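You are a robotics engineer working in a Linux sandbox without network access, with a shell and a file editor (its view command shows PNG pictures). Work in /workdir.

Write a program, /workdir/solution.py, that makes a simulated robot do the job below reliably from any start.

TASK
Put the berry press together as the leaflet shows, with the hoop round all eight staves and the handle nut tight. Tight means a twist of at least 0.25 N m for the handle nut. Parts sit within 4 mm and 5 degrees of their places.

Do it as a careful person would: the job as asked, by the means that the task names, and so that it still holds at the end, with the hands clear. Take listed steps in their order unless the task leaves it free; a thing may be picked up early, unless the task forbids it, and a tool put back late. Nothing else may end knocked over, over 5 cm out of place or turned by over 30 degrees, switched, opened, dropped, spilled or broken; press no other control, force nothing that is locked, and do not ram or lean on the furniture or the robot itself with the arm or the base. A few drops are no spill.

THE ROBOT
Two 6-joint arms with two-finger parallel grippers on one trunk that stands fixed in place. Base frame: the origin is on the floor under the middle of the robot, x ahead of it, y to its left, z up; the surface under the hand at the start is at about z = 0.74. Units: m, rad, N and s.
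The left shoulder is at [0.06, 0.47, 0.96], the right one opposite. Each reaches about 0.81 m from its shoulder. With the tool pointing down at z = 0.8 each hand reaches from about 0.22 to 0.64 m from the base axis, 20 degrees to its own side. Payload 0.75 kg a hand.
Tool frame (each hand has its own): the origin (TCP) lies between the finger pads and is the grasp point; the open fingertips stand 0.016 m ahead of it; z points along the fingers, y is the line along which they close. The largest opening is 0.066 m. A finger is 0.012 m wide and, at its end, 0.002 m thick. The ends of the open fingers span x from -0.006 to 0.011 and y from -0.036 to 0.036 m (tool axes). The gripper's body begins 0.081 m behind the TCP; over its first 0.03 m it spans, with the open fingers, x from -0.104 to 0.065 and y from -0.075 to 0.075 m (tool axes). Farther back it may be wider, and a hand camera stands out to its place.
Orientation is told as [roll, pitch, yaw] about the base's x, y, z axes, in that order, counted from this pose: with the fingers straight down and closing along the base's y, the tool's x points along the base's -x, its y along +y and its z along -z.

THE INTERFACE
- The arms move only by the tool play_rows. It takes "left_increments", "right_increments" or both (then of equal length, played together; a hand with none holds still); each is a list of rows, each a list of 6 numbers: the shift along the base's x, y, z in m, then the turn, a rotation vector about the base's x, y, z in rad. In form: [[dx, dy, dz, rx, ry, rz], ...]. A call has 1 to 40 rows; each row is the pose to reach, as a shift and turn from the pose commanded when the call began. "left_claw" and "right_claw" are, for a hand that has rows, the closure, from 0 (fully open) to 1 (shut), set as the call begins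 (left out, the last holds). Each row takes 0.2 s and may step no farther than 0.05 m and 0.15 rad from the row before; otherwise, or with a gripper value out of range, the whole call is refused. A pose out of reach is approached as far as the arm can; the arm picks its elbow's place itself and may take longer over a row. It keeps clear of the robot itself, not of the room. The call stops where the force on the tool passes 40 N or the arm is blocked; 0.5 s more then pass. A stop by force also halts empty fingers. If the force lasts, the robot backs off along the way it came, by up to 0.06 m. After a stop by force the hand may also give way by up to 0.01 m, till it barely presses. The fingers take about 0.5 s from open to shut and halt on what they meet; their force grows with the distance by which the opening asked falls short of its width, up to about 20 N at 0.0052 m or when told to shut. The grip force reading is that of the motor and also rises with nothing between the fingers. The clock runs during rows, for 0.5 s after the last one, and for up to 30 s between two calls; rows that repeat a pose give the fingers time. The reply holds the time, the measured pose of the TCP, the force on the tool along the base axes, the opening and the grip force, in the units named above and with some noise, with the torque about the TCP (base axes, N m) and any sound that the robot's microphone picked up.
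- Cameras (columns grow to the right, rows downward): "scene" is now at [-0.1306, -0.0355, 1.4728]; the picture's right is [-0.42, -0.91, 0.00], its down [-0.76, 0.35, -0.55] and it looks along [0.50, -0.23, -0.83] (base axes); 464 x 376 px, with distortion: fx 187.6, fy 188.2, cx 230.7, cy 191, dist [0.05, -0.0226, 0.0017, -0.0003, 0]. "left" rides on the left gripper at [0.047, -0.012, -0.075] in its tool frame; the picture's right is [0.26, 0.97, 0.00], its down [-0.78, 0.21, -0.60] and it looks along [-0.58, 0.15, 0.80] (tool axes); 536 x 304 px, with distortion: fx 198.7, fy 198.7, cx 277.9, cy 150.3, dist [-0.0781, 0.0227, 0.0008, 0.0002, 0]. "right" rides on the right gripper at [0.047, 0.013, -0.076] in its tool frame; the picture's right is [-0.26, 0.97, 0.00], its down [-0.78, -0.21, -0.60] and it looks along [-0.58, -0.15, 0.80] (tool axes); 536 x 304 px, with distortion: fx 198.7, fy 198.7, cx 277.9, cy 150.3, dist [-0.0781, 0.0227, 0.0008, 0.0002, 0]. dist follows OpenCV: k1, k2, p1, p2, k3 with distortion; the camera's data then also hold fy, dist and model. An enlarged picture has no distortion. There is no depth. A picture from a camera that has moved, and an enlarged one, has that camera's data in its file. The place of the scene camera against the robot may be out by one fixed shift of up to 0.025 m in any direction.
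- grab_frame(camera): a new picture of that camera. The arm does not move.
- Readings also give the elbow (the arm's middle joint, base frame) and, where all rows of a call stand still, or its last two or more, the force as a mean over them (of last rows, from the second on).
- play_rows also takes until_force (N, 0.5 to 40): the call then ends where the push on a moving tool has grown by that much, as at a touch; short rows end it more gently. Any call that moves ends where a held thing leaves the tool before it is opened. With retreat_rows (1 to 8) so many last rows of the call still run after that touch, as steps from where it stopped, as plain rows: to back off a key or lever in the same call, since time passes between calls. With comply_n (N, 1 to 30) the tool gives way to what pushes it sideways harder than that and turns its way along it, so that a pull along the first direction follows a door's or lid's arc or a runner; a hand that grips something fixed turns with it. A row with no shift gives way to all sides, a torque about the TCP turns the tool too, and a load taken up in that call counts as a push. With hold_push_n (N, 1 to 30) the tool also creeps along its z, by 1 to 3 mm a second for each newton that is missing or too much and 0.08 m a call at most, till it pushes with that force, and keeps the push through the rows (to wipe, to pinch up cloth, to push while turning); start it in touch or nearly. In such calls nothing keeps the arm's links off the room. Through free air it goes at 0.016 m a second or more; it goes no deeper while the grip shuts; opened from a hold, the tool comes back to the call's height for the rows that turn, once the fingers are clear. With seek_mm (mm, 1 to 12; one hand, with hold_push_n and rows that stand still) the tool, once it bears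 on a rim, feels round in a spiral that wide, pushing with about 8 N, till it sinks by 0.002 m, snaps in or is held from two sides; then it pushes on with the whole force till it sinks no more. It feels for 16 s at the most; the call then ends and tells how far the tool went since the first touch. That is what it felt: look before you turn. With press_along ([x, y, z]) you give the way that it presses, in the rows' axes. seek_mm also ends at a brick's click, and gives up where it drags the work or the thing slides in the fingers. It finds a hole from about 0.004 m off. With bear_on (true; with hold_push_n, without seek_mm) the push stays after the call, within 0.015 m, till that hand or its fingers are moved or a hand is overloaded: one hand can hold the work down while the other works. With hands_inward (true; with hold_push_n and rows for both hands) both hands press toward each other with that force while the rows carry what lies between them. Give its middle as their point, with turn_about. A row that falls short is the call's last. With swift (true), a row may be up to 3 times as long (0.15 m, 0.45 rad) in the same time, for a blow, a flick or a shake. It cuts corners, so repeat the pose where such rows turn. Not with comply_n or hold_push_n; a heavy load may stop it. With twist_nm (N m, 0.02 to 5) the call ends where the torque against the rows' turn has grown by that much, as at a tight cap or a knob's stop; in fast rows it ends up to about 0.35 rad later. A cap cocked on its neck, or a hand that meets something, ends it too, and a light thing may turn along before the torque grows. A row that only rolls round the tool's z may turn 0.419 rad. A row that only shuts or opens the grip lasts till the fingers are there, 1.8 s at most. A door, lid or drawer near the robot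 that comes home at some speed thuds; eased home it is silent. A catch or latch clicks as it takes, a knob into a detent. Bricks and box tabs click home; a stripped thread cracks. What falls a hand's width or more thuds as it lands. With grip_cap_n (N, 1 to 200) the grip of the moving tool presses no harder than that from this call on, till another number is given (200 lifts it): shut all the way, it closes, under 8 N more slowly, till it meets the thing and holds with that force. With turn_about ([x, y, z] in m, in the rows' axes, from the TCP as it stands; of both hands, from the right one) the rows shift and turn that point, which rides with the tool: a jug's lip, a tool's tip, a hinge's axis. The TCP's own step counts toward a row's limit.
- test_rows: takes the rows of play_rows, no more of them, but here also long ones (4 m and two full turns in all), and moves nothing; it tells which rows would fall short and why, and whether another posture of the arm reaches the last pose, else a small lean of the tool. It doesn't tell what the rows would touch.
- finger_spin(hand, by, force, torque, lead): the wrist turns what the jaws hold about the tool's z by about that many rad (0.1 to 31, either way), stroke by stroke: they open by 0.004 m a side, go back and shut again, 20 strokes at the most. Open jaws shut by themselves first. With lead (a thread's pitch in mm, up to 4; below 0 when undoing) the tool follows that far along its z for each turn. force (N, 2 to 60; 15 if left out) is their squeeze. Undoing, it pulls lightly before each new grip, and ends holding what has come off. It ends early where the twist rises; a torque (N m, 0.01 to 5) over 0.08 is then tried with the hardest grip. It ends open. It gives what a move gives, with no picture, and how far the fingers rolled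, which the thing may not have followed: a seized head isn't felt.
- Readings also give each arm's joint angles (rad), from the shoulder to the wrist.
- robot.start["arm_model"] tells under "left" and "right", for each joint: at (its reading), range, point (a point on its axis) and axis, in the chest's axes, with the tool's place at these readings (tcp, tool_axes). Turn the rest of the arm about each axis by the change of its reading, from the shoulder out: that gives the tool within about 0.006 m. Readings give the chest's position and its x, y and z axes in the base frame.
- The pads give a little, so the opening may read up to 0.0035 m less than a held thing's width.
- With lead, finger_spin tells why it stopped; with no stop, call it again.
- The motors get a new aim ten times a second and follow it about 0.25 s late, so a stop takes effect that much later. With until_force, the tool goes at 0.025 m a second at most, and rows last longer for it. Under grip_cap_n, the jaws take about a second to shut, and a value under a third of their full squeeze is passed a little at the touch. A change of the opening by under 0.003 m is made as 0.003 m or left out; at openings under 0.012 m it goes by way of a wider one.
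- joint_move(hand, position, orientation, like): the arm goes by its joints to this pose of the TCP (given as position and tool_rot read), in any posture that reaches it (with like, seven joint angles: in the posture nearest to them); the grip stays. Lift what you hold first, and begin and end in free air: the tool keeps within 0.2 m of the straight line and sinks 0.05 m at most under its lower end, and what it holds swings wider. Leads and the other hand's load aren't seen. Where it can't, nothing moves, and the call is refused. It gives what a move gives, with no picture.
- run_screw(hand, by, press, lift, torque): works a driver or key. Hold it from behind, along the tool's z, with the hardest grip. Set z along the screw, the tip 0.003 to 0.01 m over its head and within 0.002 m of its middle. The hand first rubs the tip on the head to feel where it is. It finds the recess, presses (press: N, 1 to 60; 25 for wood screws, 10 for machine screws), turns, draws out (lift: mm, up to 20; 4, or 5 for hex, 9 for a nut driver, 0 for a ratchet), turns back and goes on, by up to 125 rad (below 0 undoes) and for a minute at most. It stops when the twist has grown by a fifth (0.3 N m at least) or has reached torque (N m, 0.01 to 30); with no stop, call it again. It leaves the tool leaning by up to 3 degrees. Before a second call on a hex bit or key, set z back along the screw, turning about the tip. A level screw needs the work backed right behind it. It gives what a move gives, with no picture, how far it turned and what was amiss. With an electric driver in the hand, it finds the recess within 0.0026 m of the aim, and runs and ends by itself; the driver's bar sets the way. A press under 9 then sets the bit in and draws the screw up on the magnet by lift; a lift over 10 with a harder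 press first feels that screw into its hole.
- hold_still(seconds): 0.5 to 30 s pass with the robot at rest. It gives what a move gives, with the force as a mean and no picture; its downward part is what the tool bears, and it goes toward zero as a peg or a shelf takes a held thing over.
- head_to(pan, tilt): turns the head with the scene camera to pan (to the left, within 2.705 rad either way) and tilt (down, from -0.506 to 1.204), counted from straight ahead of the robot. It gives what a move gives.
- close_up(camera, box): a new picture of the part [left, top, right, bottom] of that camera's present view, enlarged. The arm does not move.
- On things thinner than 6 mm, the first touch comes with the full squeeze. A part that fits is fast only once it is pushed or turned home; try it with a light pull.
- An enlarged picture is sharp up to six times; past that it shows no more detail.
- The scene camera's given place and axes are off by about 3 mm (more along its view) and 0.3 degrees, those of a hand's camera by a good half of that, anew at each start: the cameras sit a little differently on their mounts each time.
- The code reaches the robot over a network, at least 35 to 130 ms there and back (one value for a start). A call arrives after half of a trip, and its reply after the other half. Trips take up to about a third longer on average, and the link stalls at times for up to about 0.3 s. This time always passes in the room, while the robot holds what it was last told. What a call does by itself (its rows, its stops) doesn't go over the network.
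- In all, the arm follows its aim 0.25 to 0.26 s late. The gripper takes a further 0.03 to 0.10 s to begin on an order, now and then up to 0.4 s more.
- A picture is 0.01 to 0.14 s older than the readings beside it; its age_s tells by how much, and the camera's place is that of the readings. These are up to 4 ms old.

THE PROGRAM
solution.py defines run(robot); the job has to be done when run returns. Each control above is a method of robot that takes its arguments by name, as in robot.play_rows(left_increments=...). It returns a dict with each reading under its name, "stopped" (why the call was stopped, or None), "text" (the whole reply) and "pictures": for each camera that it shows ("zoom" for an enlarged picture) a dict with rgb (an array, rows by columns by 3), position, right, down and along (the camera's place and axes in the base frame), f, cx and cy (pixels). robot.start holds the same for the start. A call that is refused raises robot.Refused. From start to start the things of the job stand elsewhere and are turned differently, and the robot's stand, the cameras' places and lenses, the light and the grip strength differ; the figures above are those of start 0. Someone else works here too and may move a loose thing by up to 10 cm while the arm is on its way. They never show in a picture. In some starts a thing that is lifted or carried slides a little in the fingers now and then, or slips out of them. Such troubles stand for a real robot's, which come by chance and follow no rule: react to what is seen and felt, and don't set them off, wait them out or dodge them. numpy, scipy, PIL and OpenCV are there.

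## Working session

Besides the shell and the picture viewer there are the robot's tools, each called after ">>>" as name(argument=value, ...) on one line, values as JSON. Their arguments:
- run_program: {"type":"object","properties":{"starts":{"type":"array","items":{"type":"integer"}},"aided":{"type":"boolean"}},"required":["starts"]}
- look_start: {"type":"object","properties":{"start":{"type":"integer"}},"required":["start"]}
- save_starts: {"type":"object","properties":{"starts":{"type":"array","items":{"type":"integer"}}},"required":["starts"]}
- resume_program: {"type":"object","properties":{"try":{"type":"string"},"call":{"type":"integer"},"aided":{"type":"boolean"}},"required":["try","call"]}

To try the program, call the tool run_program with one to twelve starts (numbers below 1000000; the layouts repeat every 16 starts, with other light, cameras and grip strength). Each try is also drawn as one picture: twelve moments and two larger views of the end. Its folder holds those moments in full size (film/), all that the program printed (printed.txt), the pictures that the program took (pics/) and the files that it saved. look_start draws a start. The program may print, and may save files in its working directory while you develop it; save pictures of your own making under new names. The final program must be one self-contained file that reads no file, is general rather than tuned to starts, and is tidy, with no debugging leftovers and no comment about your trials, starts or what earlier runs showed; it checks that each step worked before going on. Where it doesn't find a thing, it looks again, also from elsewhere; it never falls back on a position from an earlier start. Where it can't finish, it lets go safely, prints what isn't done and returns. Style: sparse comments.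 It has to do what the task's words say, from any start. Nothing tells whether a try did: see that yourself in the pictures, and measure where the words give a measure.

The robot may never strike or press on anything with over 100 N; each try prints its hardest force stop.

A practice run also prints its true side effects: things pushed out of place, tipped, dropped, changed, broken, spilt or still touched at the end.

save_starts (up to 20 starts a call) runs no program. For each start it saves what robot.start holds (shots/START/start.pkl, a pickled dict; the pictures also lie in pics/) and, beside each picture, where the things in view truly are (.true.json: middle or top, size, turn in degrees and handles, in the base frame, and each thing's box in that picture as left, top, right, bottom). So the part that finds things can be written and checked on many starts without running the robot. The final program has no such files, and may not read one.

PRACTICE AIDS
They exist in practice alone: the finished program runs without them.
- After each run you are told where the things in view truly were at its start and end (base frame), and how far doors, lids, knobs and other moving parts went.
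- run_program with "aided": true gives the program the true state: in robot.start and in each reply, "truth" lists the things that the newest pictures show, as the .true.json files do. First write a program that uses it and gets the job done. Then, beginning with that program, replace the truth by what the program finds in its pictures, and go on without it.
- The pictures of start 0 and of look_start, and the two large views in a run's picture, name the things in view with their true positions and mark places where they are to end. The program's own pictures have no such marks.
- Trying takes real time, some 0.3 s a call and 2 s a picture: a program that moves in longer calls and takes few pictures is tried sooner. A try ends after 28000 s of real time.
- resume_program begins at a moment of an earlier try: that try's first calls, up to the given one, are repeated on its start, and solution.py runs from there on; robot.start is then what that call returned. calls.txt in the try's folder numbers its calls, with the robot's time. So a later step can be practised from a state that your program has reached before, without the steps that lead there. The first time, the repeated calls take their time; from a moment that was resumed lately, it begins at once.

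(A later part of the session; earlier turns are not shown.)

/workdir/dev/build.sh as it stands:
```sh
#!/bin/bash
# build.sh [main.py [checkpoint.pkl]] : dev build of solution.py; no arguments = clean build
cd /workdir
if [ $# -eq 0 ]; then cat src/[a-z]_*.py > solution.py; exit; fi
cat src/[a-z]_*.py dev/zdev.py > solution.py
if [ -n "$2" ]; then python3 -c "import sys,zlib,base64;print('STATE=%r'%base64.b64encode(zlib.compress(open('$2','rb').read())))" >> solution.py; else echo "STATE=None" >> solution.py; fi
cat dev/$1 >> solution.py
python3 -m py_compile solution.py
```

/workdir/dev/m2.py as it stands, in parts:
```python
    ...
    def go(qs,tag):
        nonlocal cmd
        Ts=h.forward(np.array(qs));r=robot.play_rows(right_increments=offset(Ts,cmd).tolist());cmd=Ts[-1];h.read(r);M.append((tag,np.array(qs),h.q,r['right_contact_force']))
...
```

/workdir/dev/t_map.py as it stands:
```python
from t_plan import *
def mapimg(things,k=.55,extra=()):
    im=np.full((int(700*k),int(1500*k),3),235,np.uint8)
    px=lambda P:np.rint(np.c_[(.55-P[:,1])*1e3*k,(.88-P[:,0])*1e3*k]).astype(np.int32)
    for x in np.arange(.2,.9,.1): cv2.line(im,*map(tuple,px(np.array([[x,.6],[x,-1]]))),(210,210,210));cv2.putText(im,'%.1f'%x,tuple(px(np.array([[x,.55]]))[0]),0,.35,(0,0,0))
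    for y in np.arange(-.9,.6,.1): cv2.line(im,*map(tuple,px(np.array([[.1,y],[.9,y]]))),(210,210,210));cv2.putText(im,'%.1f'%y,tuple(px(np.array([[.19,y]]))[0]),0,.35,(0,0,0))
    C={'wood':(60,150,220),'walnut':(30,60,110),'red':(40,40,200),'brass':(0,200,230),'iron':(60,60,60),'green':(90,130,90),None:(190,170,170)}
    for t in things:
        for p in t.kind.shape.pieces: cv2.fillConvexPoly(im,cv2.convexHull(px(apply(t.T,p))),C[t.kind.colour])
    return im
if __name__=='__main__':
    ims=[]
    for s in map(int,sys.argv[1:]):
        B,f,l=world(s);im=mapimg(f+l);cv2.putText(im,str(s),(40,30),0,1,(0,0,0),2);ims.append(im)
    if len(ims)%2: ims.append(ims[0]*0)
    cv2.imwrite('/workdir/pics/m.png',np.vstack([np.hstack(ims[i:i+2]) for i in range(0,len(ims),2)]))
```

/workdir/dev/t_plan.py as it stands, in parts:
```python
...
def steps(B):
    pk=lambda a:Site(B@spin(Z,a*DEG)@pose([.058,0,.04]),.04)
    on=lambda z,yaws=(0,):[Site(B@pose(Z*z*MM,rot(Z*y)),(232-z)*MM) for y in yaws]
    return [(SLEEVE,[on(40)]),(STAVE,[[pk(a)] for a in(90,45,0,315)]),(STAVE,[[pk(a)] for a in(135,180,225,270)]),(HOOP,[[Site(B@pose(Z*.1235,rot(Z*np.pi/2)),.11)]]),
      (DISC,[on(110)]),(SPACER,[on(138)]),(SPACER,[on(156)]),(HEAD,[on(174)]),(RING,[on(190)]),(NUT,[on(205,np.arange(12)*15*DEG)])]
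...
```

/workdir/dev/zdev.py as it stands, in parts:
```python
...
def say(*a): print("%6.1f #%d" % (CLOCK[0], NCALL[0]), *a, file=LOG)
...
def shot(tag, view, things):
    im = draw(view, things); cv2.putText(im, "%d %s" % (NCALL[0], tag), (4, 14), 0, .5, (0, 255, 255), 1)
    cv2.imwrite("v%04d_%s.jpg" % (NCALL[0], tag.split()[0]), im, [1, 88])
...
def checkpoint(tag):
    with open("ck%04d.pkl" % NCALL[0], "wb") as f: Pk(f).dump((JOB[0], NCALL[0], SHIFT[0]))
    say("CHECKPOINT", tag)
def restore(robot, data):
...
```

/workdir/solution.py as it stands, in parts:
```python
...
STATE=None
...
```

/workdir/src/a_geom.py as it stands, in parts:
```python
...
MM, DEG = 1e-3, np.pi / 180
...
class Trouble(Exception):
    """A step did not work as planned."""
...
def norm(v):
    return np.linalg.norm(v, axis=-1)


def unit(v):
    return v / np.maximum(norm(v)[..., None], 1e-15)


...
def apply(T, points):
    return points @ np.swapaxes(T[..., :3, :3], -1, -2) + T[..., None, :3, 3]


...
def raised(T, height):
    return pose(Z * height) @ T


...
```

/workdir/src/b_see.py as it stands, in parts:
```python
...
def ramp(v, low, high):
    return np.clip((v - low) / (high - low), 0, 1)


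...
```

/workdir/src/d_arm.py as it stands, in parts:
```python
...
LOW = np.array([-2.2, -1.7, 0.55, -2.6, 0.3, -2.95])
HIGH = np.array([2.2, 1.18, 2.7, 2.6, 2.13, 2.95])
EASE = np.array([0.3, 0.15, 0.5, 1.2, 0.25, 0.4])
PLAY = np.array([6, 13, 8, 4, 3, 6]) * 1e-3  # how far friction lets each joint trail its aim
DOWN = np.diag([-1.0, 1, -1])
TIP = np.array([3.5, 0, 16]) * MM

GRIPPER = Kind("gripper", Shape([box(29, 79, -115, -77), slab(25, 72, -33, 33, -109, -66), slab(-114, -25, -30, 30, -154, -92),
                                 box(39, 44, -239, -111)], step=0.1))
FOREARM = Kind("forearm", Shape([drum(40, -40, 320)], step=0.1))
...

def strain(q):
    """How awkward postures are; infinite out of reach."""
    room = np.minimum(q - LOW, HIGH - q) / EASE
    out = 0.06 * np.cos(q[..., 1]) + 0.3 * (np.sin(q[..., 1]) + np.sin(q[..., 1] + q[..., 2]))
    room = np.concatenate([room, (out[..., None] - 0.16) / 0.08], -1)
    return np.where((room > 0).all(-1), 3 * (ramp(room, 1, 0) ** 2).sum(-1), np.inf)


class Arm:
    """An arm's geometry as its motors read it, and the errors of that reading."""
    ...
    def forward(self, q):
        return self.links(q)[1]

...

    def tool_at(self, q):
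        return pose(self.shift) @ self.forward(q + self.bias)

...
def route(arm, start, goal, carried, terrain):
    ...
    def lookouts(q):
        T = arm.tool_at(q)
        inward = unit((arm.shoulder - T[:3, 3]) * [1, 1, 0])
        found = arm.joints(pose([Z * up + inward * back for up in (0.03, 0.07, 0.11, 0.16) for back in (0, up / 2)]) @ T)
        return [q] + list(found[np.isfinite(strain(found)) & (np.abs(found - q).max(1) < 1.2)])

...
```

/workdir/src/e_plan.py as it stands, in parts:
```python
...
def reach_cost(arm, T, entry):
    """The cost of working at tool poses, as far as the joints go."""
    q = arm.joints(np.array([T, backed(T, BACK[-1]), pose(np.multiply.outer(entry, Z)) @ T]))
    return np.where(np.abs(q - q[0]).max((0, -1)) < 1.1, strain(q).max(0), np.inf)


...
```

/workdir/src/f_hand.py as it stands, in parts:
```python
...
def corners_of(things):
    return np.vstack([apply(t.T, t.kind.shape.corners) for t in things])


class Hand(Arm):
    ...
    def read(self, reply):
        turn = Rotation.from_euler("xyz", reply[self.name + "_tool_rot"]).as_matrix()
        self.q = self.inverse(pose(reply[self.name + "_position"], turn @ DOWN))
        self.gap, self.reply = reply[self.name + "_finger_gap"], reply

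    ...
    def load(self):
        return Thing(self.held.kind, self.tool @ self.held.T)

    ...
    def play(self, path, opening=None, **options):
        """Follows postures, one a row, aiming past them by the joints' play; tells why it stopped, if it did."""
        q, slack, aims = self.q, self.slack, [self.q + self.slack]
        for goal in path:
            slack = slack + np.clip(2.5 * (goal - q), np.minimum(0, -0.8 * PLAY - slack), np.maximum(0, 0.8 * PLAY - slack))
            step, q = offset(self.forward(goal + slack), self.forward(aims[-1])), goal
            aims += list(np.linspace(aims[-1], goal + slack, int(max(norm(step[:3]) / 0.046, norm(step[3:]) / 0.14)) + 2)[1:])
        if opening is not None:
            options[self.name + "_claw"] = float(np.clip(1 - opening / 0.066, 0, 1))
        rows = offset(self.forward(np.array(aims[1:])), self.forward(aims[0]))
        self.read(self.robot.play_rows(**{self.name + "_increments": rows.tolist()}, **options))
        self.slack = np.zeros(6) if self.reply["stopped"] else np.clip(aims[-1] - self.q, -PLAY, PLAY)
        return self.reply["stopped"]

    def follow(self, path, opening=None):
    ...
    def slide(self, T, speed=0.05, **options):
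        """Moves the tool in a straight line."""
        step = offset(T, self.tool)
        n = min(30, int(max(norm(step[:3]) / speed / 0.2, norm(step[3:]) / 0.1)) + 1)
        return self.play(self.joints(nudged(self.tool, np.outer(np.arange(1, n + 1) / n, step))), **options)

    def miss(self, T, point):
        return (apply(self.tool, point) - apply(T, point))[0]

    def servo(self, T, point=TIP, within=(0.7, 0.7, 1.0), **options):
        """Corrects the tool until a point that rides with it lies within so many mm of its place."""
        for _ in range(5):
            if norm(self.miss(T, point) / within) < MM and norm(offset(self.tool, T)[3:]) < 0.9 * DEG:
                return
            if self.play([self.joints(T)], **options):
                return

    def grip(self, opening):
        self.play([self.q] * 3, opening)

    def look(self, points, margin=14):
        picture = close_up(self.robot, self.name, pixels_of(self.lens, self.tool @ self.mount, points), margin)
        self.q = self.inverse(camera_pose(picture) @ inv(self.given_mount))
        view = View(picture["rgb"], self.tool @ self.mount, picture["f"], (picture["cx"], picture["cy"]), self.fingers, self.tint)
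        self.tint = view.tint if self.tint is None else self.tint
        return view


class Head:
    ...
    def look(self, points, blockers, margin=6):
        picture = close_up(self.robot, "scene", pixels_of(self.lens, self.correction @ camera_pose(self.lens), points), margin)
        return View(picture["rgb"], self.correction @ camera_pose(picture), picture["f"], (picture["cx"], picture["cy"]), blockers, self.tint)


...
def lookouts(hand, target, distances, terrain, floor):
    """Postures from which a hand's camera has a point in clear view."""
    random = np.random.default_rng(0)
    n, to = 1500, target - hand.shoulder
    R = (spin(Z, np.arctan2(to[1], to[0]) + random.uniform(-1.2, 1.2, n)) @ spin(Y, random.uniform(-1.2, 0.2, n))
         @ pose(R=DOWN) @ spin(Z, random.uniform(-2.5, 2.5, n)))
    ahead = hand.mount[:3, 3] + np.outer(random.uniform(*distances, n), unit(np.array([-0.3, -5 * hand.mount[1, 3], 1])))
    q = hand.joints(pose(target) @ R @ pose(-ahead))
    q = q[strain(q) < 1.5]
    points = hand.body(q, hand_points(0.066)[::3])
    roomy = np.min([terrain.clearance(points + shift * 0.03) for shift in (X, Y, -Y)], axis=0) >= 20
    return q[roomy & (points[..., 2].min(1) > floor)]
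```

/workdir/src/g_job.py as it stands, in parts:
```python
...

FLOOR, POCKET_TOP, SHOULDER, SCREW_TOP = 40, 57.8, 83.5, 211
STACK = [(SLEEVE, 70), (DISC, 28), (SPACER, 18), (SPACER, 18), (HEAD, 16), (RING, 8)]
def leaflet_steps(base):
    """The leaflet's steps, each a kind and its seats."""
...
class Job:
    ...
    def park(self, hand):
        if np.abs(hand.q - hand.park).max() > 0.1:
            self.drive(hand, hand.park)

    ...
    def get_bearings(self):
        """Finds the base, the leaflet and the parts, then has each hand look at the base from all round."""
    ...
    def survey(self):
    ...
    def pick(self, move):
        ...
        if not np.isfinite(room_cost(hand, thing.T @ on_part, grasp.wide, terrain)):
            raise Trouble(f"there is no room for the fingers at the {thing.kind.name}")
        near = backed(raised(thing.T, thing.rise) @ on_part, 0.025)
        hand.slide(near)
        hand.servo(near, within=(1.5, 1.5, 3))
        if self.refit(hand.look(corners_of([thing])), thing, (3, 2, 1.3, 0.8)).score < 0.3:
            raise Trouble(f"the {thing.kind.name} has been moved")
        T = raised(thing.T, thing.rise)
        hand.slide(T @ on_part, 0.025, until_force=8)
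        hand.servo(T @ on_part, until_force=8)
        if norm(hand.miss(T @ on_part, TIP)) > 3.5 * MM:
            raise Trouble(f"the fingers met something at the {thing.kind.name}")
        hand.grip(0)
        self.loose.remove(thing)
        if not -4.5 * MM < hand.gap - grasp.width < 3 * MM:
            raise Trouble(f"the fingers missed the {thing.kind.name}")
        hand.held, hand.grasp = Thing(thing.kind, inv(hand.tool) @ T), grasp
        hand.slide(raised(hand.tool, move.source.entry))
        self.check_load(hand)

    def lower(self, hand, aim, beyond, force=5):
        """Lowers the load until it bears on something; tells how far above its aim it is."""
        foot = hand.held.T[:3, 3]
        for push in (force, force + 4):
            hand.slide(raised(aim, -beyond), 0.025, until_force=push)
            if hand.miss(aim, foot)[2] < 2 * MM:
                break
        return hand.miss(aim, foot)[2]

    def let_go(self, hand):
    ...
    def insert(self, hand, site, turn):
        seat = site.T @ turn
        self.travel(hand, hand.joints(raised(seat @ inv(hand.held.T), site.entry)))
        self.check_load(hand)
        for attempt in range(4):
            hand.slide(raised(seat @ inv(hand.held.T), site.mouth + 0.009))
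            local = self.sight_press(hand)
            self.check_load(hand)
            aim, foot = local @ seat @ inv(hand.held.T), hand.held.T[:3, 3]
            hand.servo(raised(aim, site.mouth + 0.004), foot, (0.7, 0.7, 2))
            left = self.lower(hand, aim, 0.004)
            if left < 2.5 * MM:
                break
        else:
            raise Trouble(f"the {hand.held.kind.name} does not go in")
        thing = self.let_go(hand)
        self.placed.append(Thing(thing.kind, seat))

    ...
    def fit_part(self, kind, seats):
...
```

```bash
cd /workdir; export OMP_NUM_THREADS=1 OPENBLAS_NUM_THREADS=1; python3 - <<'E'
import re
def sub(f,a,b):
    s=open(f).read();assert s.count(a)==1,(f,a,s.count(a));open(f,'w').write(s.replace(a,b))
sub('src/d_arm.py','PLAY = np.array([6, 13, 8, 4, 3, 6]) * 1e-3','PLAY = np.array([5.5, 10.5, 8, 3, 2, 5]) * 1e-3')
sub('src/d_arm.py','''def strain(q):
    """How awkward postures are; infinite out of reach."""
    room = np.minimum(q - LOW, HIGH - q) / EASE
    out = 0.06 * np.cos(q[..., 1]) + 0.3 * (np.sin(q[..., 1]) + np.sin(q[..., 1] + q[..., 2]))
    room = np.concatenate([room, (out[..., None] - 0.16) / 0.08], -1)
    return np.where((room > 0).all(-1), 3 * (ramp(room, 1, 0) ** 2).sum(-1), np.inf)


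''','')
sub('src/d_arm.py','''    def tool_at(self, q):''','''    def strain(self, q):
        """How awkward postures are; infinite out of reach or too near the robot's own deck."""
        out = 0.06 * np.cos(q[..., 1]) + 0.3 * (np.sin(q[..., 1]) + np.sin(q[..., 1] + q[..., 2]))
        room = np.concatenate([np.minimum(q - LOW, HIGH - q) / EASE, (out[..., None] - 0.16) / 0.08, np.ones_like(q[..., :1])], -1)
        able = (room > 0).all(-1)
        over = (apply(self.forward(q[able]), HAND_CORE) - DECK_EDGE)[..., ::2]
        room[able, -1:] = (norm(over.clip(0)).min(-1, keepdims=True) - 0.05) / 0.015
        return np.where((room > 0).all(-1), 3 * (ramp(room, 1, 0) ** 2).sum(-1), np.inf)

    def tool_at(self, q):''')
sub('src/d_arm.py','''TIP = np.array([3.5, 0, 16]) * MM
''','''TIP = np.array([3.5, 0, 16]) * MM
DECK_EDGE = np.array([0.174, 0, 0.834])
HAND_CORE = np.array([(0, 0, -190), (0, 0, -145), (0, 42, -95), (0, -42, -95), (28, 0, -90), (-75, 0, -120), (0, 28, -40), (0, -28, -40), (0, 0, 4)]) * MM
''')
sub('src/d_arm.py','np.isfinite(strain(found))','np.isfinite(arm.strain(found))')
sub('src/e_plan.py','strain(q).max(0)','arm.strain(q).max(0)')
sub('src/f_hand.py','q[strain(q) < 1.5]','q[hand.strain(q) < 1.5]')
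sub('src/f_hand.py','''        q, slack, aims = self.q, self.slack, [self.q + self.slack]
        for goal in path:
            slack = slack + np.clip(2.5 * (goal - q), np.minimum(0, -0.8 * PLAY - slack), np.maximum(0, 0.8 * PLAY - slack))
''','''        q, slack, aims = self.q, self.slack, [self.q + self.slack]
        for goal in path:
            slack = slack + np.clip(3 * (goal - q), np.minimum(0, -0.9 * PLAY - slack), np.maximum(0, 0.9 * PLAY - slack))
''')
sub('src/f_hand.py','''        self.read(self.robot.play_rows(**{self.name + "_increments": rows.tolist()}, **options))
        self.slack = np.zeros(6) if self.reply["stopped"] else np.clip(aims[-1] - self.q, -PLAY, PLAY)
        return self.reply["stopped"]
''','''        start = self.q
        self.read(self.robot.play_rows(**{self.name + "_increments": rows.tolist()}, **options))
        moved = self.q - start
        if np.abs(path[-1] - start).max() > 0.06:
            self.slack = slack
        else:
            self.slack = np.clip(aims[-1] - self.q, -1.3 * PLAY, 1.3 * PLAY)
            self.slack += 0.6 * ramp(np.abs(moved), 0.0015, 0.006) * (np.sign(moved) * PLAY - self.slack)
        if self.reply["stopped"]:
            self.slack = np.zeros(6)
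        return self.reply["stopped"]
''')
sub('src/g_job.py','FLOOR, POCKET_TOP, SHOULDER, SCREW_TOP = 40,','FLOOR, POCKET_TOP, SHOULDER, SCREW_TOP = 36,')
sub('src/g_job.py','''        hand.slide(T @ on_part, 0.025, until_force=8)
        hand.servo(T @ on_part, until_force=8)
        if norm(hand.miss(T @ on_part, TIP)) > 3.5 * MM:
            raise Trouble(f"the fingers met something at the {thing.kind.name}")
''','''        if hand.feel(T @ on_part, TIP, 8) > 4 * MM:
            raise Trouble(f"the fingers met something at the {thing.kind.name}")
        hand.servo(T @ on_part, within=(1, 1, 1.2))
''')
sub('src/f_hand.py','''    def grip(self, opening):''','''    def feel(self, T, point, force, speed=0.025):
        """Goes toward a pose until it is there or is held back twice running; tells how far the point still has to go."""
        way, held = unit(-self.miss(T, point)), 0
        left = -self.miss(T, point) @ way
        while held < 2:
            stopped = self.slide(T, speed, until_force=force)
            before, left = left, -self.miss(T, point) @ way
            if left < 2 * MM or not stopped and left < 4 * MM:
                break
            held = held + 1 if before - left < 1.5 * MM else 0
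        return left

    def grip(self, opening):''')
sub('src/g_job.py','''        foot = hand.held.T[:3, 3]
        for push in (force, force + 4):
            hand.slide(raised(aim, -beyond), 0.025, until_force=push)
            if hand.miss(aim, foot)[2] < 2 * MM:
                break
        return hand.miss(aim, foot)[2]
''','''        foot = hand.held.T[:3, 3]
        hand.feel(raised(aim, -beyond), foot, force)
        return hand.miss(aim, foot)[2]
''')
sub('src/g_job.py','''            left = self.lower(hand, aim, 0.004)
            if left < 2.5 * MM:
                break
''','''            if hand.feel(raised(aim, site.mouth - 0.012), foot, 6, 0.012) < 4 * MM and self.lower(hand, aim, 0.004, 8) < 3 * MM:
                break
''')
E
cat > dev/an8.py <<'E'
from lib import *
rows=pickle.load(open('/workdir/dev/deckrows.pkl','rb'))
b=[];g=[]
for name,q,k,why in rows:
    a=Arm(name)
    if why=='ok': g+=list(np.isfinite(a.strain(q)))
    elif k>0 and 'body' in why: b.append(k-np.argmin(np.r_[np.isfinite(a.strain(q)),False]))
print(np.mean(g),sorted(b),a.strain(a.park))
E
python3 dev/an8.py
cat > dev/m1.py <<'E'
@guarded
def run(robot):
    if STATE: job = restore(robot, STATE)
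    else:
        job = Job(robot); job.get_bearings(); job.steps = leaflet_steps(job.press[0].T)
    for kind, seats in job.steps[:-1]:
        fails = 0
        while seats and fails < 3:
            try: job.fit_part(kind, seats); checkpoint(kind.name)
            except Trouble as e:
                say("TROUBLE", e); fails += 1
                if any(h.held for h in job.hands): raise
                for h in job.hands:
                    if np.abs(h.q - h.park).max() > .1: h.grip(.066); h.slide(raised(h.tool, .05))
                job.survey()
    for h in job.hands: job.park(h)
    v = job.head.look(corners_of(job.press), job.limbs); shot("end", v, job.press + job.placed); checkpoint("end")
E
dev/build.sh m1.py; python3 dev/t_map.py 3 5 7 12 14 15
```

```text
0.9190985264374458 [np.int64(-1), np.int64(0), np.int64(0), np.int64(0), np.int64(1), np.int64(1), np.int64(1), np.int64(1), np.int64(1), np.int64(1), np.int64(1), np.int64(1), np.int64(1), np.int64(1), np.int64(1), np.int64(1), np.int64(1), np.int64(1), np.int64(1), np.int64(1), np.int64(1), np.int64(1), np.int64(1), np.int64(1), np.int64(1), np.int64(2), np.int64(2), np.int64(2), np.int64(2), np.int64(2), np.int64(2), np.int64(2), np.int64(2), np.int64(2), np.int64(2), np.int64(2), np.int64(2), np.int64(2), np.int64(2), np.int64(2), np.int64(2), np.int64(2), np.int64(2), np.int64(2), np.int64(2), np.int64(2), np.int64(2), np.int64(3), np.int64(3), np.int64(3), np.int64(3), np.int64(3), np.int64(3), np.int64(3), np.int64(3), np.int64(3), np.int64(3), np.int64(3), np.int64(4), np.int64(4), np.int64(4), np.int64(4), np.int64(4), np.int64(5), np.int64(5), np.int64(5), np.int64(5), np.int64(6), np.int64(6), np.int64(6), np.int64(6), np.int64(6), np.int64(6), np.int64(7), np.int64(7), np.int64(7), np.int64(8), np.int64(10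), np.int64(11), np.int64(13)] 0.03211863612448576
```

View /workdir/pics/m.png

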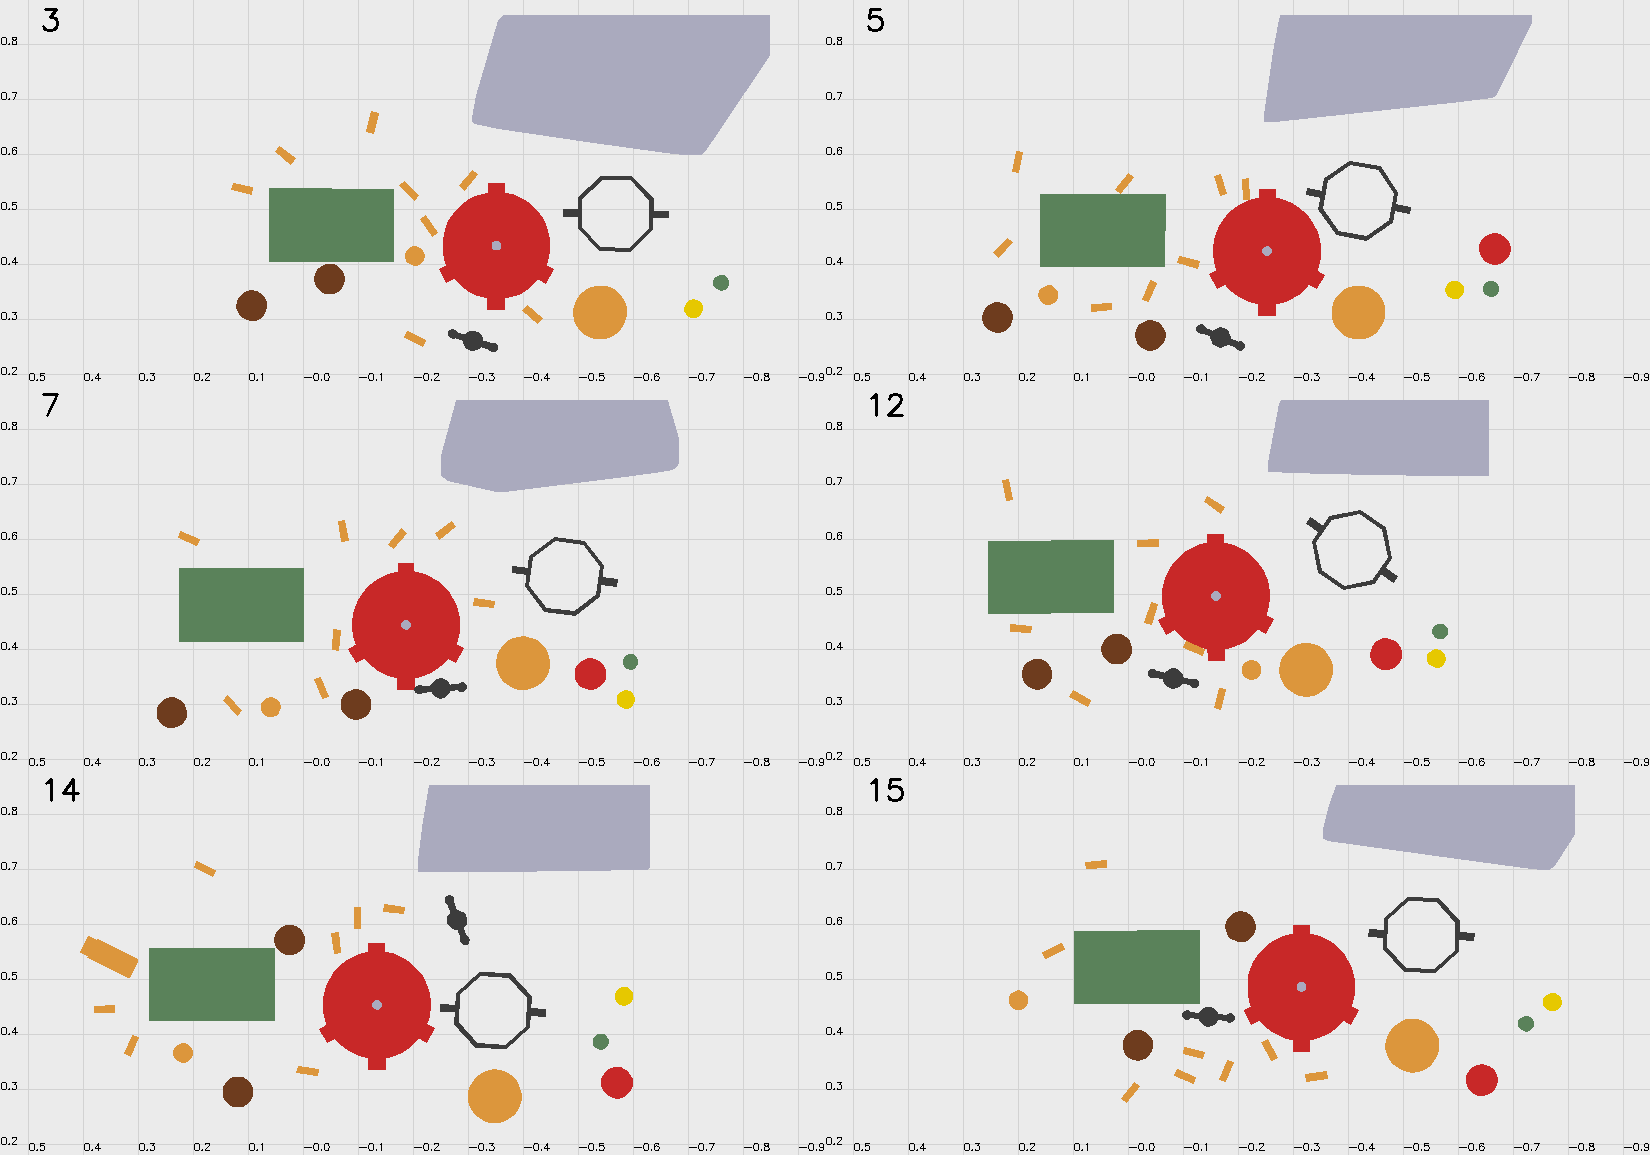

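>>> run_program(starts=[3,5,7,14], aided=true)

```text
start 3: the program ran to its end; ended at 548 s after 400 calls; force stops 0; side effects: berry stave is still touched; picture: runs/012_start3/film.png
truly, at the start (base frame, m): screw sleeve middle [0.424, -0.201, 0.775], turned 167.0 degrees; oak pressing disc middle [0.322, -0.537, 0.754], turned 133.0 degrees; spacer block middle [0.382, -0.046, 0.749], turned -96.0 degrees; spacer block middle [0.334, 0.095, 0.749], turned 5.0 degrees; thrust head middle [0.278, -0.855, 0.748], turned -178.0 degrees; brass ring middle [0.329, -0.707, 0.744], turned -98.0 degrees; basket stave middle [0.607, 0.035, 0.79], turned -37.0 degrees; basket stave middle [0.274, -0.201, 0.79], turned -27.0 degrees; basket stave middle [0.319, -0.415, 0.79], turned 138.0 degrees; basket stave middle [0.667, -0.124, 0.79], turned 76.0 degrees; basket stave middle [0.543, -0.191, 0.79], turned 135.0 degrees; basket stave middle [0.546, 0.113, 0.79], turned -14.0 degrees; basket stave middle [0.562, -0.299, 0.79], turned 50.0 degrees; basket stave middle [0.479, -0.227, 0.79], turned -53.0 degrees; iron hoop middle [0.501, -0.565, 0.748], turned 89.0 degrees; handle nut middle [0.271, -0.307, 0.752], turned -108.0 degrees
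truly, at the end (base frame, m): screw sleeve middle [0.446, -0.35, 0.811], turned -105.0 degrees; oak pressing disc middle [0.322, -0.537, 0.754], turned 133.0 degrees; spacer block middle [0.382, -0.046, 0.749], turned -96.0 degrees; spacer block middle [0.334, 0.095, 0.749], turned 5.0 degrees; thrust head middle [0.278, -0.855, 0.748], turned -178.0 degrees; brass ring middle [0.329, -0.707, 0.744], turned -98.0 degrees; basket stave middle [0.607, 0.035, 0.79], turned -37.0 degrees; basket stave middle [0.445, -0.292, 0.826], turned -90.0 degrees; basket stave middle [0.387, -0.351, 0.826], turned 0.0 degrees; basket stave middle [0.403, -0.391, 0.826], turned -135.0 degrees; basket stave middle [0.394, -0.315, 0.846], turned 137.0 degrees; basket stave middle [0.486, -0.391, 0.826], turned 135.0 degrees; iron hoop middle [0.501, -0.565, 0.748], turned 89.0 degrees; handle nut middle [0.271, -0.307, 0.752], turned -108.0 degrees; press leaflet middle [0.725, -0.521, 0.873], turned -98.0 degrees
EXC Trouble('the stave does not go in')

start 5: the program ran to its end; ended at 541 s after 404 calls; force stops 0; side effects: berry stave is still touched; picture: runs/012_start5/film.png
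truly, at the start (base frame, m): screw sleeve middle [0.363, 0.148, 0.775], turned 88.0 degrees; oak pressing disc middle [0.332, -0.416, 0.754], turned 88.0 degrees; spacer block middle [0.29, -0.038, 0.749], turned 175.0 degrees; spacer block middle [0.321, 0.24, 0.749], turned -127.0 degrees; thrust head middle [0.448, -0.663, 0.748], turned 172.0 degrees; brass ring middle [0.374, -0.59, 0.744], turned -76.0 degrees; basket stave middle [0.341, 0.052, 0.79], turned -178.0 degrees; basket stave middle [0.449, 0.231, 0.79], turned 46.0 degrees; basket stave middle [0.605, 0.205, 0.79], turned -102.0 degrees; basket stave middle [0.424, -0.107, 0.79], turned 162.0 degrees; basket stave middle [0.37, -0.035, 0.79], turned -113.0 degrees; basket stave middle [0.565, 0.01, 0.79], turned -129.0 degrees; basket stave middle [0.564, -0.165, 0.79], turned -72.0 degrees; basket stave middle [0.555, -0.211, 0.79], turned 93.0 degrees; iron hoop middle [0.535, -0.415, 0.748], turned 80.0 degrees; handle nut middle [0.287, -0.165, 0.752], turned 66.0 degrees
truly, at the end (base frame, m): screw sleeve middle [0.446, -0.249, 0.811], turned -172.0 degrees; oak pressing disc middle [0.332, -0.416, 0.754], turned 88.0 degrees; spacer block middle [0.29, -0.038, 0.749], turned 175.0 degrees; spacer block middle [0.321, 0.24, 0.749], turned -127.0 degrees; thrust head middle [0.448, -0.663, 0.748], turned 172.0 degrees; brass ring middle [0.374, -0.59, 0.744], turned -76.0 degrees; basket stave middle [0.486, -0.291, 0.826], turned 135.0 degrees; basket stave middle [0.44, -0.307, 0.846], turned 90.0 degrees; basket stave middle [0.605, 0.205, 0.79], turned -102.0 degrees; basket stave middle [0.503, -0.25, 0.826], turned 180.0 degrees; basket stave middle [0.445, -0.192, 0.826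], turned -90.0 degrees; basket stave middle [0.387, -0.25, 0.826], turned 180.0 degrees; basket stave middle [0.486, -0.209, 0.826], turned 45.0 degrees; basket stave middle [0.404, -0.29, 0.826], turned 45.0 degrees; iron hoop middle [0.535, -0.415, 0.748], turned 80.0 degrees; handle nut middle [0.287, -0.165, 0.752], turned 66.0 degrees
EXC Trouble('the stave does not go in')

start 7: the program ran to its end; ended at 329 s after 220 calls; force stops 0; side effects: berry stave is still touched; picture: runs/012_start7/film.png
truly, at the start (base frame, m): screw sleeve middle [0.295, 0.046, 0.775], turned -158.0 degrees; oak pressing disc middle [0.373, -0.412, 0.754], turned 80.0 degrees; spacer block middle [0.299, -0.108, 0.749], turned 102.0 degrees; spacer block middle [0.284, 0.226, 0.749], turned 148.0 degrees; thrust head middle [0.354, -0.534, 0.748], turned -87.0 degrees; brass ring middle [0.308, -0.598, 0.744], turned -97.0 degrees; basket stave middle [0.615, -0.086, 0.79], turned -80.0 degrees; basket stave middle [0.329, -0.046, 0.79], turned -68.0 degrees; basket stave middle [0.417, -0.072, 0.79], turned 86.0 degrees; basket stave middle [0.6, 0.195, 0.79], turned -25.0 degrees; basket stave middle [0.298, 0.116, 0.79], turned 134.0 degrees; basket stave middle [0.6, -0.185, 0.79], turned -131.0 degrees; basket stave middle [0.615, -0.271, 0.79], turned 38.0 degrees; basket stave middle [0.482, -0.341, 0.79], turned 173.0 degrees; iron hoop middle [0.532, -0.487, 0.748], turned -97.0 degrees; handle nut middle [0.328, -0.262, 0.752], turned 93.0 degrees
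truly, at the end (base frame, m): screw sleeve middle [0.445, -0.199, 0.811], turned -60.0 degrees; oak pressing disc middle [0.373, -0.412, 0.754], turned 80.0 degrees; spacer block middle [0.299, -0.108, 0.749], turned 102.0 degrees; spacer block middle [0.284, 0.226, 0.749], turned 148.0 degrees; thrust head middle [0.354, -0.534, 0.748], turned -87.0 degrees; brass ring middle [0.308, -0.598, 0.744], turned -97.0 degrees; basket stave middle [0.615, -0.086, 0.79], turned -80.0 degrees; basket stave middle [0.484, -0.16, 0.826], turned -135.0 degrees; basket stave middle [0.445, -0.141, 0.826], turned 90.0 degrees; basket stave middle [0.6, 0.195, 0.79], turned -25.0 degrees; basket stave middle [0.506, -0.183, 0.856], turned 179.0 degrees; basket stave middle [0.6, -0.185, 0.79], turned -131.0 degrees; basket stave middle [0.615, -0.271, 0.79], turned 38.0 degrees; basket stave middle [0.486, -0.241, 0.826], turned 135.0 degrees; iron hoop middle [0.532, -0.487, 0.748], turned -97.0 degrees; handle nut middle [0.328, -0.262, 0.752], turned 93.0 degrees
EXC Refused('row 1 steps farther than a row can; nothing moved')

start 14: the program ran to its end; ended at 248 s after 155 calls; force stops 0; side effects: berry sleeve is still touched; picture: runs/012_start14/film.png
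truly, at the start (base frame, m): screw sleeve middle [0.356, 0.203, 0.775], turned 70.0 degrees; oak pressing disc middle [0.277, -0.364, 0.754], turned 86.0 degrees; spacer block middle [0.285, 0.103, 0.749], turned 50.0 degrees; spacer block middle [0.561, 0.009, 0.749], turned -128.0 degrees; thrust head middle [0.302, -0.585, 0.748], turned 135.0 degrees; brass ring middle [0.458, -0.598, 0.744], turned -81.0 degrees; basket stave middle [0.618, -0.181, 0.79], turned 173.0 degrees; basket stave middle [0.601, -0.115, 0.79], turned 89.0 degrees; basket stave middle [0.691, 0.163, 0.79], turned -26.0 degrees; basket stave middle [0.37, 0.297, 0.79], turned -114.0 degrees; basket stave middle [0.435, 0.345, 0.79], turned 3.0 degrees; basket stave middle [0.556, -0.076, 0.79], turned -84.0 degrees; basket stave middle [0.324, -0.024, 0.79], turned -10.0 degrees; basket stave middle [0.531, 0.337, 0.746], turned -117.0 degrees; iron hoop middle [0.433, -0.36, 0.748], turned -93.0 degrees; handle nut middle [0.597, -0.296, 0.752], turned 21.0 degrees
truly, at the end (base frame, m): screw sleeve middle [0.438, -0.126, 0.952], turned 4.0 degrees; oak pressing disc middle [0.277, -0.364, 0.754], turned 86.0 degrees; spacer block middle [0.285, 0.103, 0.749], turned 50.0 degrees; spacer block middle [0.561, 0.009, 0.749], turned -128.0 degrees; thrust head middle [0.302, -0.585, 0.748], turned 135.0 degrees; brass ring middle [0.458, -0.598, 0.744], turned -81.0 degrees; basket stave middle [0.618, -0.181, 0.79], turned 173.0 degrees; basket stave middle [0.601, -0.115, 0.79], turned 89.0 degrees; basket stave middle [0.691, 0.163, 0.79], turned -26.0 degrees; basket stave middle [0.37, 0.297, 0.79], turned -114.0 degrees; basket stave middle [0.435, 0.345, 0.79], turned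 3.0 degrees; basket stave middle [0.556, -0.076, 0.79], turned -84.0 degrees; basket stave middle [0.324, -0.024, 0.79], turned -10.0 degrees; basket stave middle [0.531, 0.337, 0.746], turned -117.0 degrees; iron hoop middle [0.433, -0.36, 0.748], turned -93.0 degrees; handle nut middle [0.597, -0.296, 0.752], turned 21.0 degrees
EXC Trouble('the sleeve does not go in')
```

```bash
cd /workdir; sed -n '/PICK stave/,$p' runs/012_start5/log.txt | grep -v refit | awk '/PICK/{n++} n==1||n==7' | cut -c1-200 | sed 's/the force on the tool changed by.*//; s/dq \[[^]]*\]//' | head -120
```

```text
 187.1 #97 PICK stave right at [ 403.9 -110.   790. ] rest 0 w 6 tilt 24>24 to [ 482.1 -253.   776. ] real 281
 192.9 #98      play r 19  err [1.6 1.9 9.8] [-0.5  1.4  1.6]  F [ 6.2 -2.9  5.7] gap 22.2 
 197.4 #99      play r 19  err [-4.8 -2.4 -8.4] [-1.7  1.6 -0. ]  F [1.7 2.  4.8] gap 22.2 
 198.2 #100      play r 1  err [ 0.9 -2.4 -3.4] [ 0.1  0.5 -0.3]  F [ 7.9  6.4 -2.4] gap 22.2 
 198.9 #101      play r 1  err [ 0.9 -1.5 -1.4] [-0.4  0.3  0.1]  F [ 0.2 -0.6 -6.5] gap 22.2 
 200.5 #103      play r 4  err [0.6 2.2 2.1] [ 0.1 -0.4  0.5]  F [-7.3 -7.1  0.3] gap 22.2 
 201.2 #104      play r 1  err [1.8 1.4 1.7] [ 0.2 -0.2 -0.6]  F [2.1 1.1 2.3] gap 22.2 
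 202.0 #105      play r 1  err [ 0.4 -1.5 -0.9] [-0.2  0.  -0.3]  F [2.5 2.5 2.3] gap 22.2 
 202.7 #106      play r 1  err [-1.1 -1.4 -1.4] [-0.3  0.3 -0. ]  F [-7.5 -4.4  1.4] gap 22.2 
 203.5 #107      play r 1  err [ 0.2  0.2 -0.4] [ 0.3 -0.2  0.2]  F [-4.7 -4.1  1. ] gap 22.2 
 205.3 #109      play r 6 {'until_force': 8} err [1.9 0.1 0.7] [-0.  -0.2 -0.1]  F [-7.9 -7.3  2.6] gap 22.2 
 206.1 #110      play r 1  err [1.5 1.  0.4] [-0.  -0.2 -0. ]  F [2.8 2.5 1.4] gap 22.2 
 206.8 #111      play r 1  err [-2.1 -1.2 -2.9] [-0.2  0.3 -0. ]  F [ 7.4  6.3 -2.9] gap 22.2 
 207.6 #112      play r 1  err [-1.1  1.1  0.2] [-0.1  0.3  0.3]  F [-2.6 -2.7 -3.9] gap 22.2 
 208.3 #113      play r 1  err [1.  0.8 0. ] [ 0.2 -0.2  0.1]  F [ 8.1  6.7 -2.7] gap 22.2 
 209.1 #114      play r 1  err [ 0.4 -1.5 -1.2] [-0.3 -0.1 -0. ]  F [ 8.6  6.7 -4.3] gap 22.2 
 210.4 #115      play r 3  err [-0.5 -0.3 -0.1] [-0.   0.1 -0.1]  F [7.3 5.2 0.2] gap 5.1 
 211.8 #116      play r 4  err [-0.7 -1.3 -2.1] [-0.1  0.1 -0.2]  F [-0.5 -1.1 -6.4] gap 5.1 
 211.8 #117   load sup 0.88 seen 73 [0.8 0.9 0. ] [-0.3 -0.3 -1.2] truth [-1.6  1.1  0.4]
 215.2 #118      play r 12  err [5.2 4.3 2.4] [ 1.   0.6 -0.1]  F [1.4 1.2 3.7] gap 5.1 
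 215.2 #119   load sup 0.88 seen 72 [ 0.2 -0.3 -0.8] [ 0.  -0.1  0.3] truth [-2.4 -0.2  0.8]
 216.2 #120      play r 2  err [-0.4  0.9 -2.7] [-0.3  0.3  0.2]  F [12.6  3.6 -1. ] gap 5.1 
 216.2 #121   press sup 0.95 seen 197 [ 0.  -0.5  0.1] [-0.  -0.1  0.1]
 216.2 #122   load sup 0.89 seen 72 [-0.2  0.2 -0.7] [-0.  -0.2 -0. ] truth [-1.8 -0.   1.1]
 217.1 #123      play r 1  err [-0.3  1.1 -0.2] [-0.1  0.   0.3]  F [10.3  3.6 -0.2] gap 5.1 
 217.9 #124      play r 1  err [-0.  -0.1 -0.5] [ 0.1 -0.3 -0.1]  F [12.1  4.  -1.9] gap 5.1 
 219.9 #125    ! play_rows stopped in row 7 (right hand): 
 219.9 #125      play r 7 {'until_force': 6} err [-0.7 -1.2  7.8] [ 0.2 -0.5 -0.1]  F [-5.5 -1.  -2.7] gap 5.1 STOP
 221.4 #126    ! play_rows stopped in row 4 (right hand): 
 221.4 #126      play r 4 {'until_force': 6} err [ 0.4 -0.5  2. ] [-0.1 -0.2 -0.1]  F [-1.6 -0.9 -1.4] gap 5.1 STOP
 222.5 #127    ! play_rows stopped in row 1 (right hand): 
 222.5 #127      play r 1 {'until_force': 6} err [0.2 0.1 2. ] [ 0.1 -0.1  0.2]  F [ 0.4 -0.2 -0.9] gap 5.1 STOP
 223.5 #128    ! play_rows stopped in row 1 (right hand): 
 223.5 #128      play r 1 {'until_force': 6} err [0.3 0.3 1.7] [ 0.1 -0.1  0.2]  F [-2.7  0.   0. ] gap 5.1 STOP
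 225.4 #129    ! play_rows stopped in row 4 (right hand): 
 225.4 #129      play r 4 {'until_force': 8} err [0.8 1.7 5.4] [ 0.5 -0.   0.2]  F [-2.3 -0.8 -0.8] gap 5.1 STOP
 226.6 #130    ! play_rows stopped in row 2 (right hand): 
 226.6 #130      play r 2 {'until_force': 8} err [0.7 1.5 5.3] [ 0.5 -0.1  0.1]  F [ 1.1  0.4 -1.3] gap 5.1 STOP
 227.7 #131      play r 2 {'until_force': 8} err [0.1 0.8 5.4] [-0.1  0.2 -0.1]  F [-1.7 -0.3  7.6] gap 5.1 
 227.7 #131   lower [-0.2  0.7  1.4]
 229.9 #132      play r 3  err [ 0.1 -0.4  0.1] [ 0.  -0.  -0.1]  F [1.9 0.  1. ] gap 14.0 
 231.8 #133      play r 7  err [-1.1 -1.7 -8.2] [-0.9  0.7  0.3]  F [-0.3  0.1 -6. ] gap 14.0 
 231.8 #133 CHECKPOINT stave
 397.4 #282 PICK stave right at [ 536.8 -214.7  790. ] rest 0 w 6 tilt 12>12 to [ 382.9 -293.6  776. ] real 597
 406.6 #283      play r 15  err [-4.3  0.5 -7.7] [-1.   0.9  0.6]  F [-12.1  -7.1  -1. ] gap 22.2 
 407.3 #284      play r 1  err [ 1.7 -2.1 -4.4] [-0.1  0.3 -0.7]  F [-0.5 -0.2 -3.9] gap 22.2 
 408.1 #285      play r 1  err [ 1.6 -0.3  1.8] [ 0.3 -0.5 -0.3]  F [12.8  6.9 -1.6] gap 22.2 
 409.6 #287      play r 4  err [-2.2  0.3  1.9] [ 0.1 -0.3  0.5]  F [1.3 1.5 3.7] gap 22.2 
 410.3 #288      play r 1  err [ 0.4 -1.9 -1.6] [ 0.   0.3 -0.4]  F [-12.9  -7.    0. ] gap 22.2 
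 411.2 #289      play r 1  err [ 0.7 -0.2 -1.2] [-0.1 -0.2  0. ]  F [ 5.1  2.3 -1. ] gap 22.2 
 413.2 #291      play r 5 {'until_force': 8} err [ 1.3 -0.6  2.1] [ 0.5 -0.4 -0.1]  F [2.1 1.2 4.4] gap 22.2 
 413.9 #292      play r 1  err [-1.5 -1.3 -2.4] [-0.4  0.6 -0.1]  F [-13.3  -8.1   0.7] gap 22.2 
 414.7 #293      play r 1  err [-0.3  0.4 -1.6] [ 0.   0.2 -0.1]  F [ 7.6  4.6 -2.2] gap 22.2 
 415.4 #294      play r 1  err [-0.   0.6 -2.4] [ 0.1 -0.  -0.1]  F [14.1  7.6 -2.3] gap 22.2 
 416.2 #295      play r 1  err [-1.3  0.1 -1. ] [-0.1  0.2  0.1]  F [ 7.7  5.  -4.5] gap 22.2 
 416.9 #296      play r 1  err [-0.4  0.1  0.1] [-0.   0.1  0.1]  F [ 3.8  2.9 -4.4] gap 22.2 
 418.3 #297      play r 3  err [ 0.5 -0.1  1.3] [ 0.  -0.2 -0.1]  F [ 2.4  1.7 -1. ] gap 5.1 
 419.6 #298      play r 4  err [ 0.1  0.5 -4. ] [-0.   0.4 -0.4]  F [-1.2  0.1 -6.3] gap 5.1 
 419.6 #299   load sup 0.85 seen 127 [-3.7 -0.7  0.7] [-0.1 -1.6 -0.8] truth [-0.8 -0.8 -0.6]
 426.1 #300      play r 27  err [ 0.9  1.2 12.3] [-1.7 -1.1  0.4]  F [1.1 0.9 3.2] gap 5.1 
 426.1 #301   load sup 0.91 seen 127 [ 3.1  0.6 -1.4] [-0.4  2.3  0.2] truth [-1.9  0.3  1. ]
 427.4 #302      play r 3  err [ 0.7  0.4 -1.2] [-0.  -0.2 -0.1]  F [ 2.4 -0.1  3.5] gap 5.1 
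 427.4 #303   press sup 0.92 seen 99 [-0.2  0.1 -0.1] [ 0.  0. -0.]
 427.4 #304   load sup 0.75 seen 129 [2.6 0.9 0.1] [-0.4  1.   1.1] truth [-2.8  1.8  0.1]
 428.3 #305      play r 1  err [-0.1  0.6 -1.1] [ 0.3  0.3 -0.5]  F [-0.3 -0.8  2.2] gap 5.1 
 429.1 #306      play r 1  err [ 0.9 -0.2 -1.7] [-0.2 -0.   0.3]  F [ 8.6  5.8 -2.1] gap 5.1 
 429.8 #307      play r 1  err [-0.2 -0.6 -0.8] [-0.2  0.1  0.4]  F [10.   4.6 -2.6] gap 5.1 
 430.6 #308      play r 1  err [-2.1  0.  -1.2] [-0.2  0.4 -0.2]  F [ 3.9  1.4 -3.3] gap 5.1 
 431.3 #309      play r 1  err [ 0.1 -1.3  0.2] [ 0.1  0.1 -0.3]  F [-1.8  1.5 -5.1] gap 5.1 
 433.4 #310    ! play_rows stopped in row 6 (right hand): 
 433.4 #310      play r 7 {'until_force': 6} err [3.1 0.4 9.2] [ 0.1 -0.8  0.1]  F [2.  2.2 1. ] gap 5.1 STOP
 434.6 #311    ! play_rows stopped in row 3 (right hand): 
 434.6 #311      play r 5 {'until_force': 6} err [ 0.4 -0.6  9.2] [-0.1  0.  -0.2]  F [-6.3 -2.6 -1.5] gap 5.1 STOP
 435.9 #312    ! play_rows stopped in row 3 (right hand): 
 435.9 #312      play r 4 {'until_force': 6} err [ 0.2 -0.6  9.1] [-0.4  0.4 -0.2]  F [ 1.5  1.7 -1.2] gap 5.1 STOP
 436.8 #313      play r 2  err [-2.8 -2.1 -2.4] [-0.9  1.3 -0. ]  F [-0.5 -0.8 -5.7] gap 5.1 
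 436.8 #314   press sup 0.94 seen 101 [ 0.   0.5 -0.2] [0.1 0.  0.1]
 436.8 #315   load sup 0.85 seen 125 [-3.7  0.3  1. ] [-0.6 -1.3 -1.5] truth [-1.1  0.5 -0.4]
 437.8 #316      play r 1  err [2.8 0.1 2. ] [ 0.4 -0.7  0.1]  F [-2.  -1.   0.7] gap 5.1 
 438.6 #317      play r 1  err [1.7 0.6 0.3] [ 0.4 -0.3 -0.2]  F [-1.3 -1.   2.2] gap 5.1 
 439.3 #318      play r 1  err [-0.  -1.1 -0.4] [-0.4  0.  -0.1]  F [-1.9 -1.7  1.7] gap 5.1 
 440.0 #319      play r 1  err [-1.1  0.1 -0.8] [-0.1  0.3  0.1]  F [-2.1 -1.9  0.7] gap 5.1 
 440.8 #320      play r 1  err [ 0.1 -0.2 -0.7] [-0.1  0.1  0.2]  F [-0.3  0.5 -0.9] gap 5.1 
 442.9 #321      play r 7 {'until_force': 6} err [0.1 0.4 0.5] [ 0.2 -0.3  0.2]  F [2.7 1.5 3.5] gap 5.1 
 444.0 #322      play r 3 {'until_force': 8} err [0.7 0.3 3.5] [ 0.3 -0.3  0.3]  F [ 0.  -0.1 10.1] gap 5.1 
 444.0 #322   lower [ 1.1  0.8 -0.5]
 445.2 #323      play r 3  err [-1.1 -1.3 -3.6] [-0.5  0.3 -0.2]  F [-1.2 -0.5  4.1] gap 14.0 
 446.9 #324      play r 6  err [-1.4 -1.  -5.2] [-0.4  0.7 -0.6]  F [-0.3 -2.7 -5.3] gap 14.0 
 446.9 #324 CHECKPOINT stave
```

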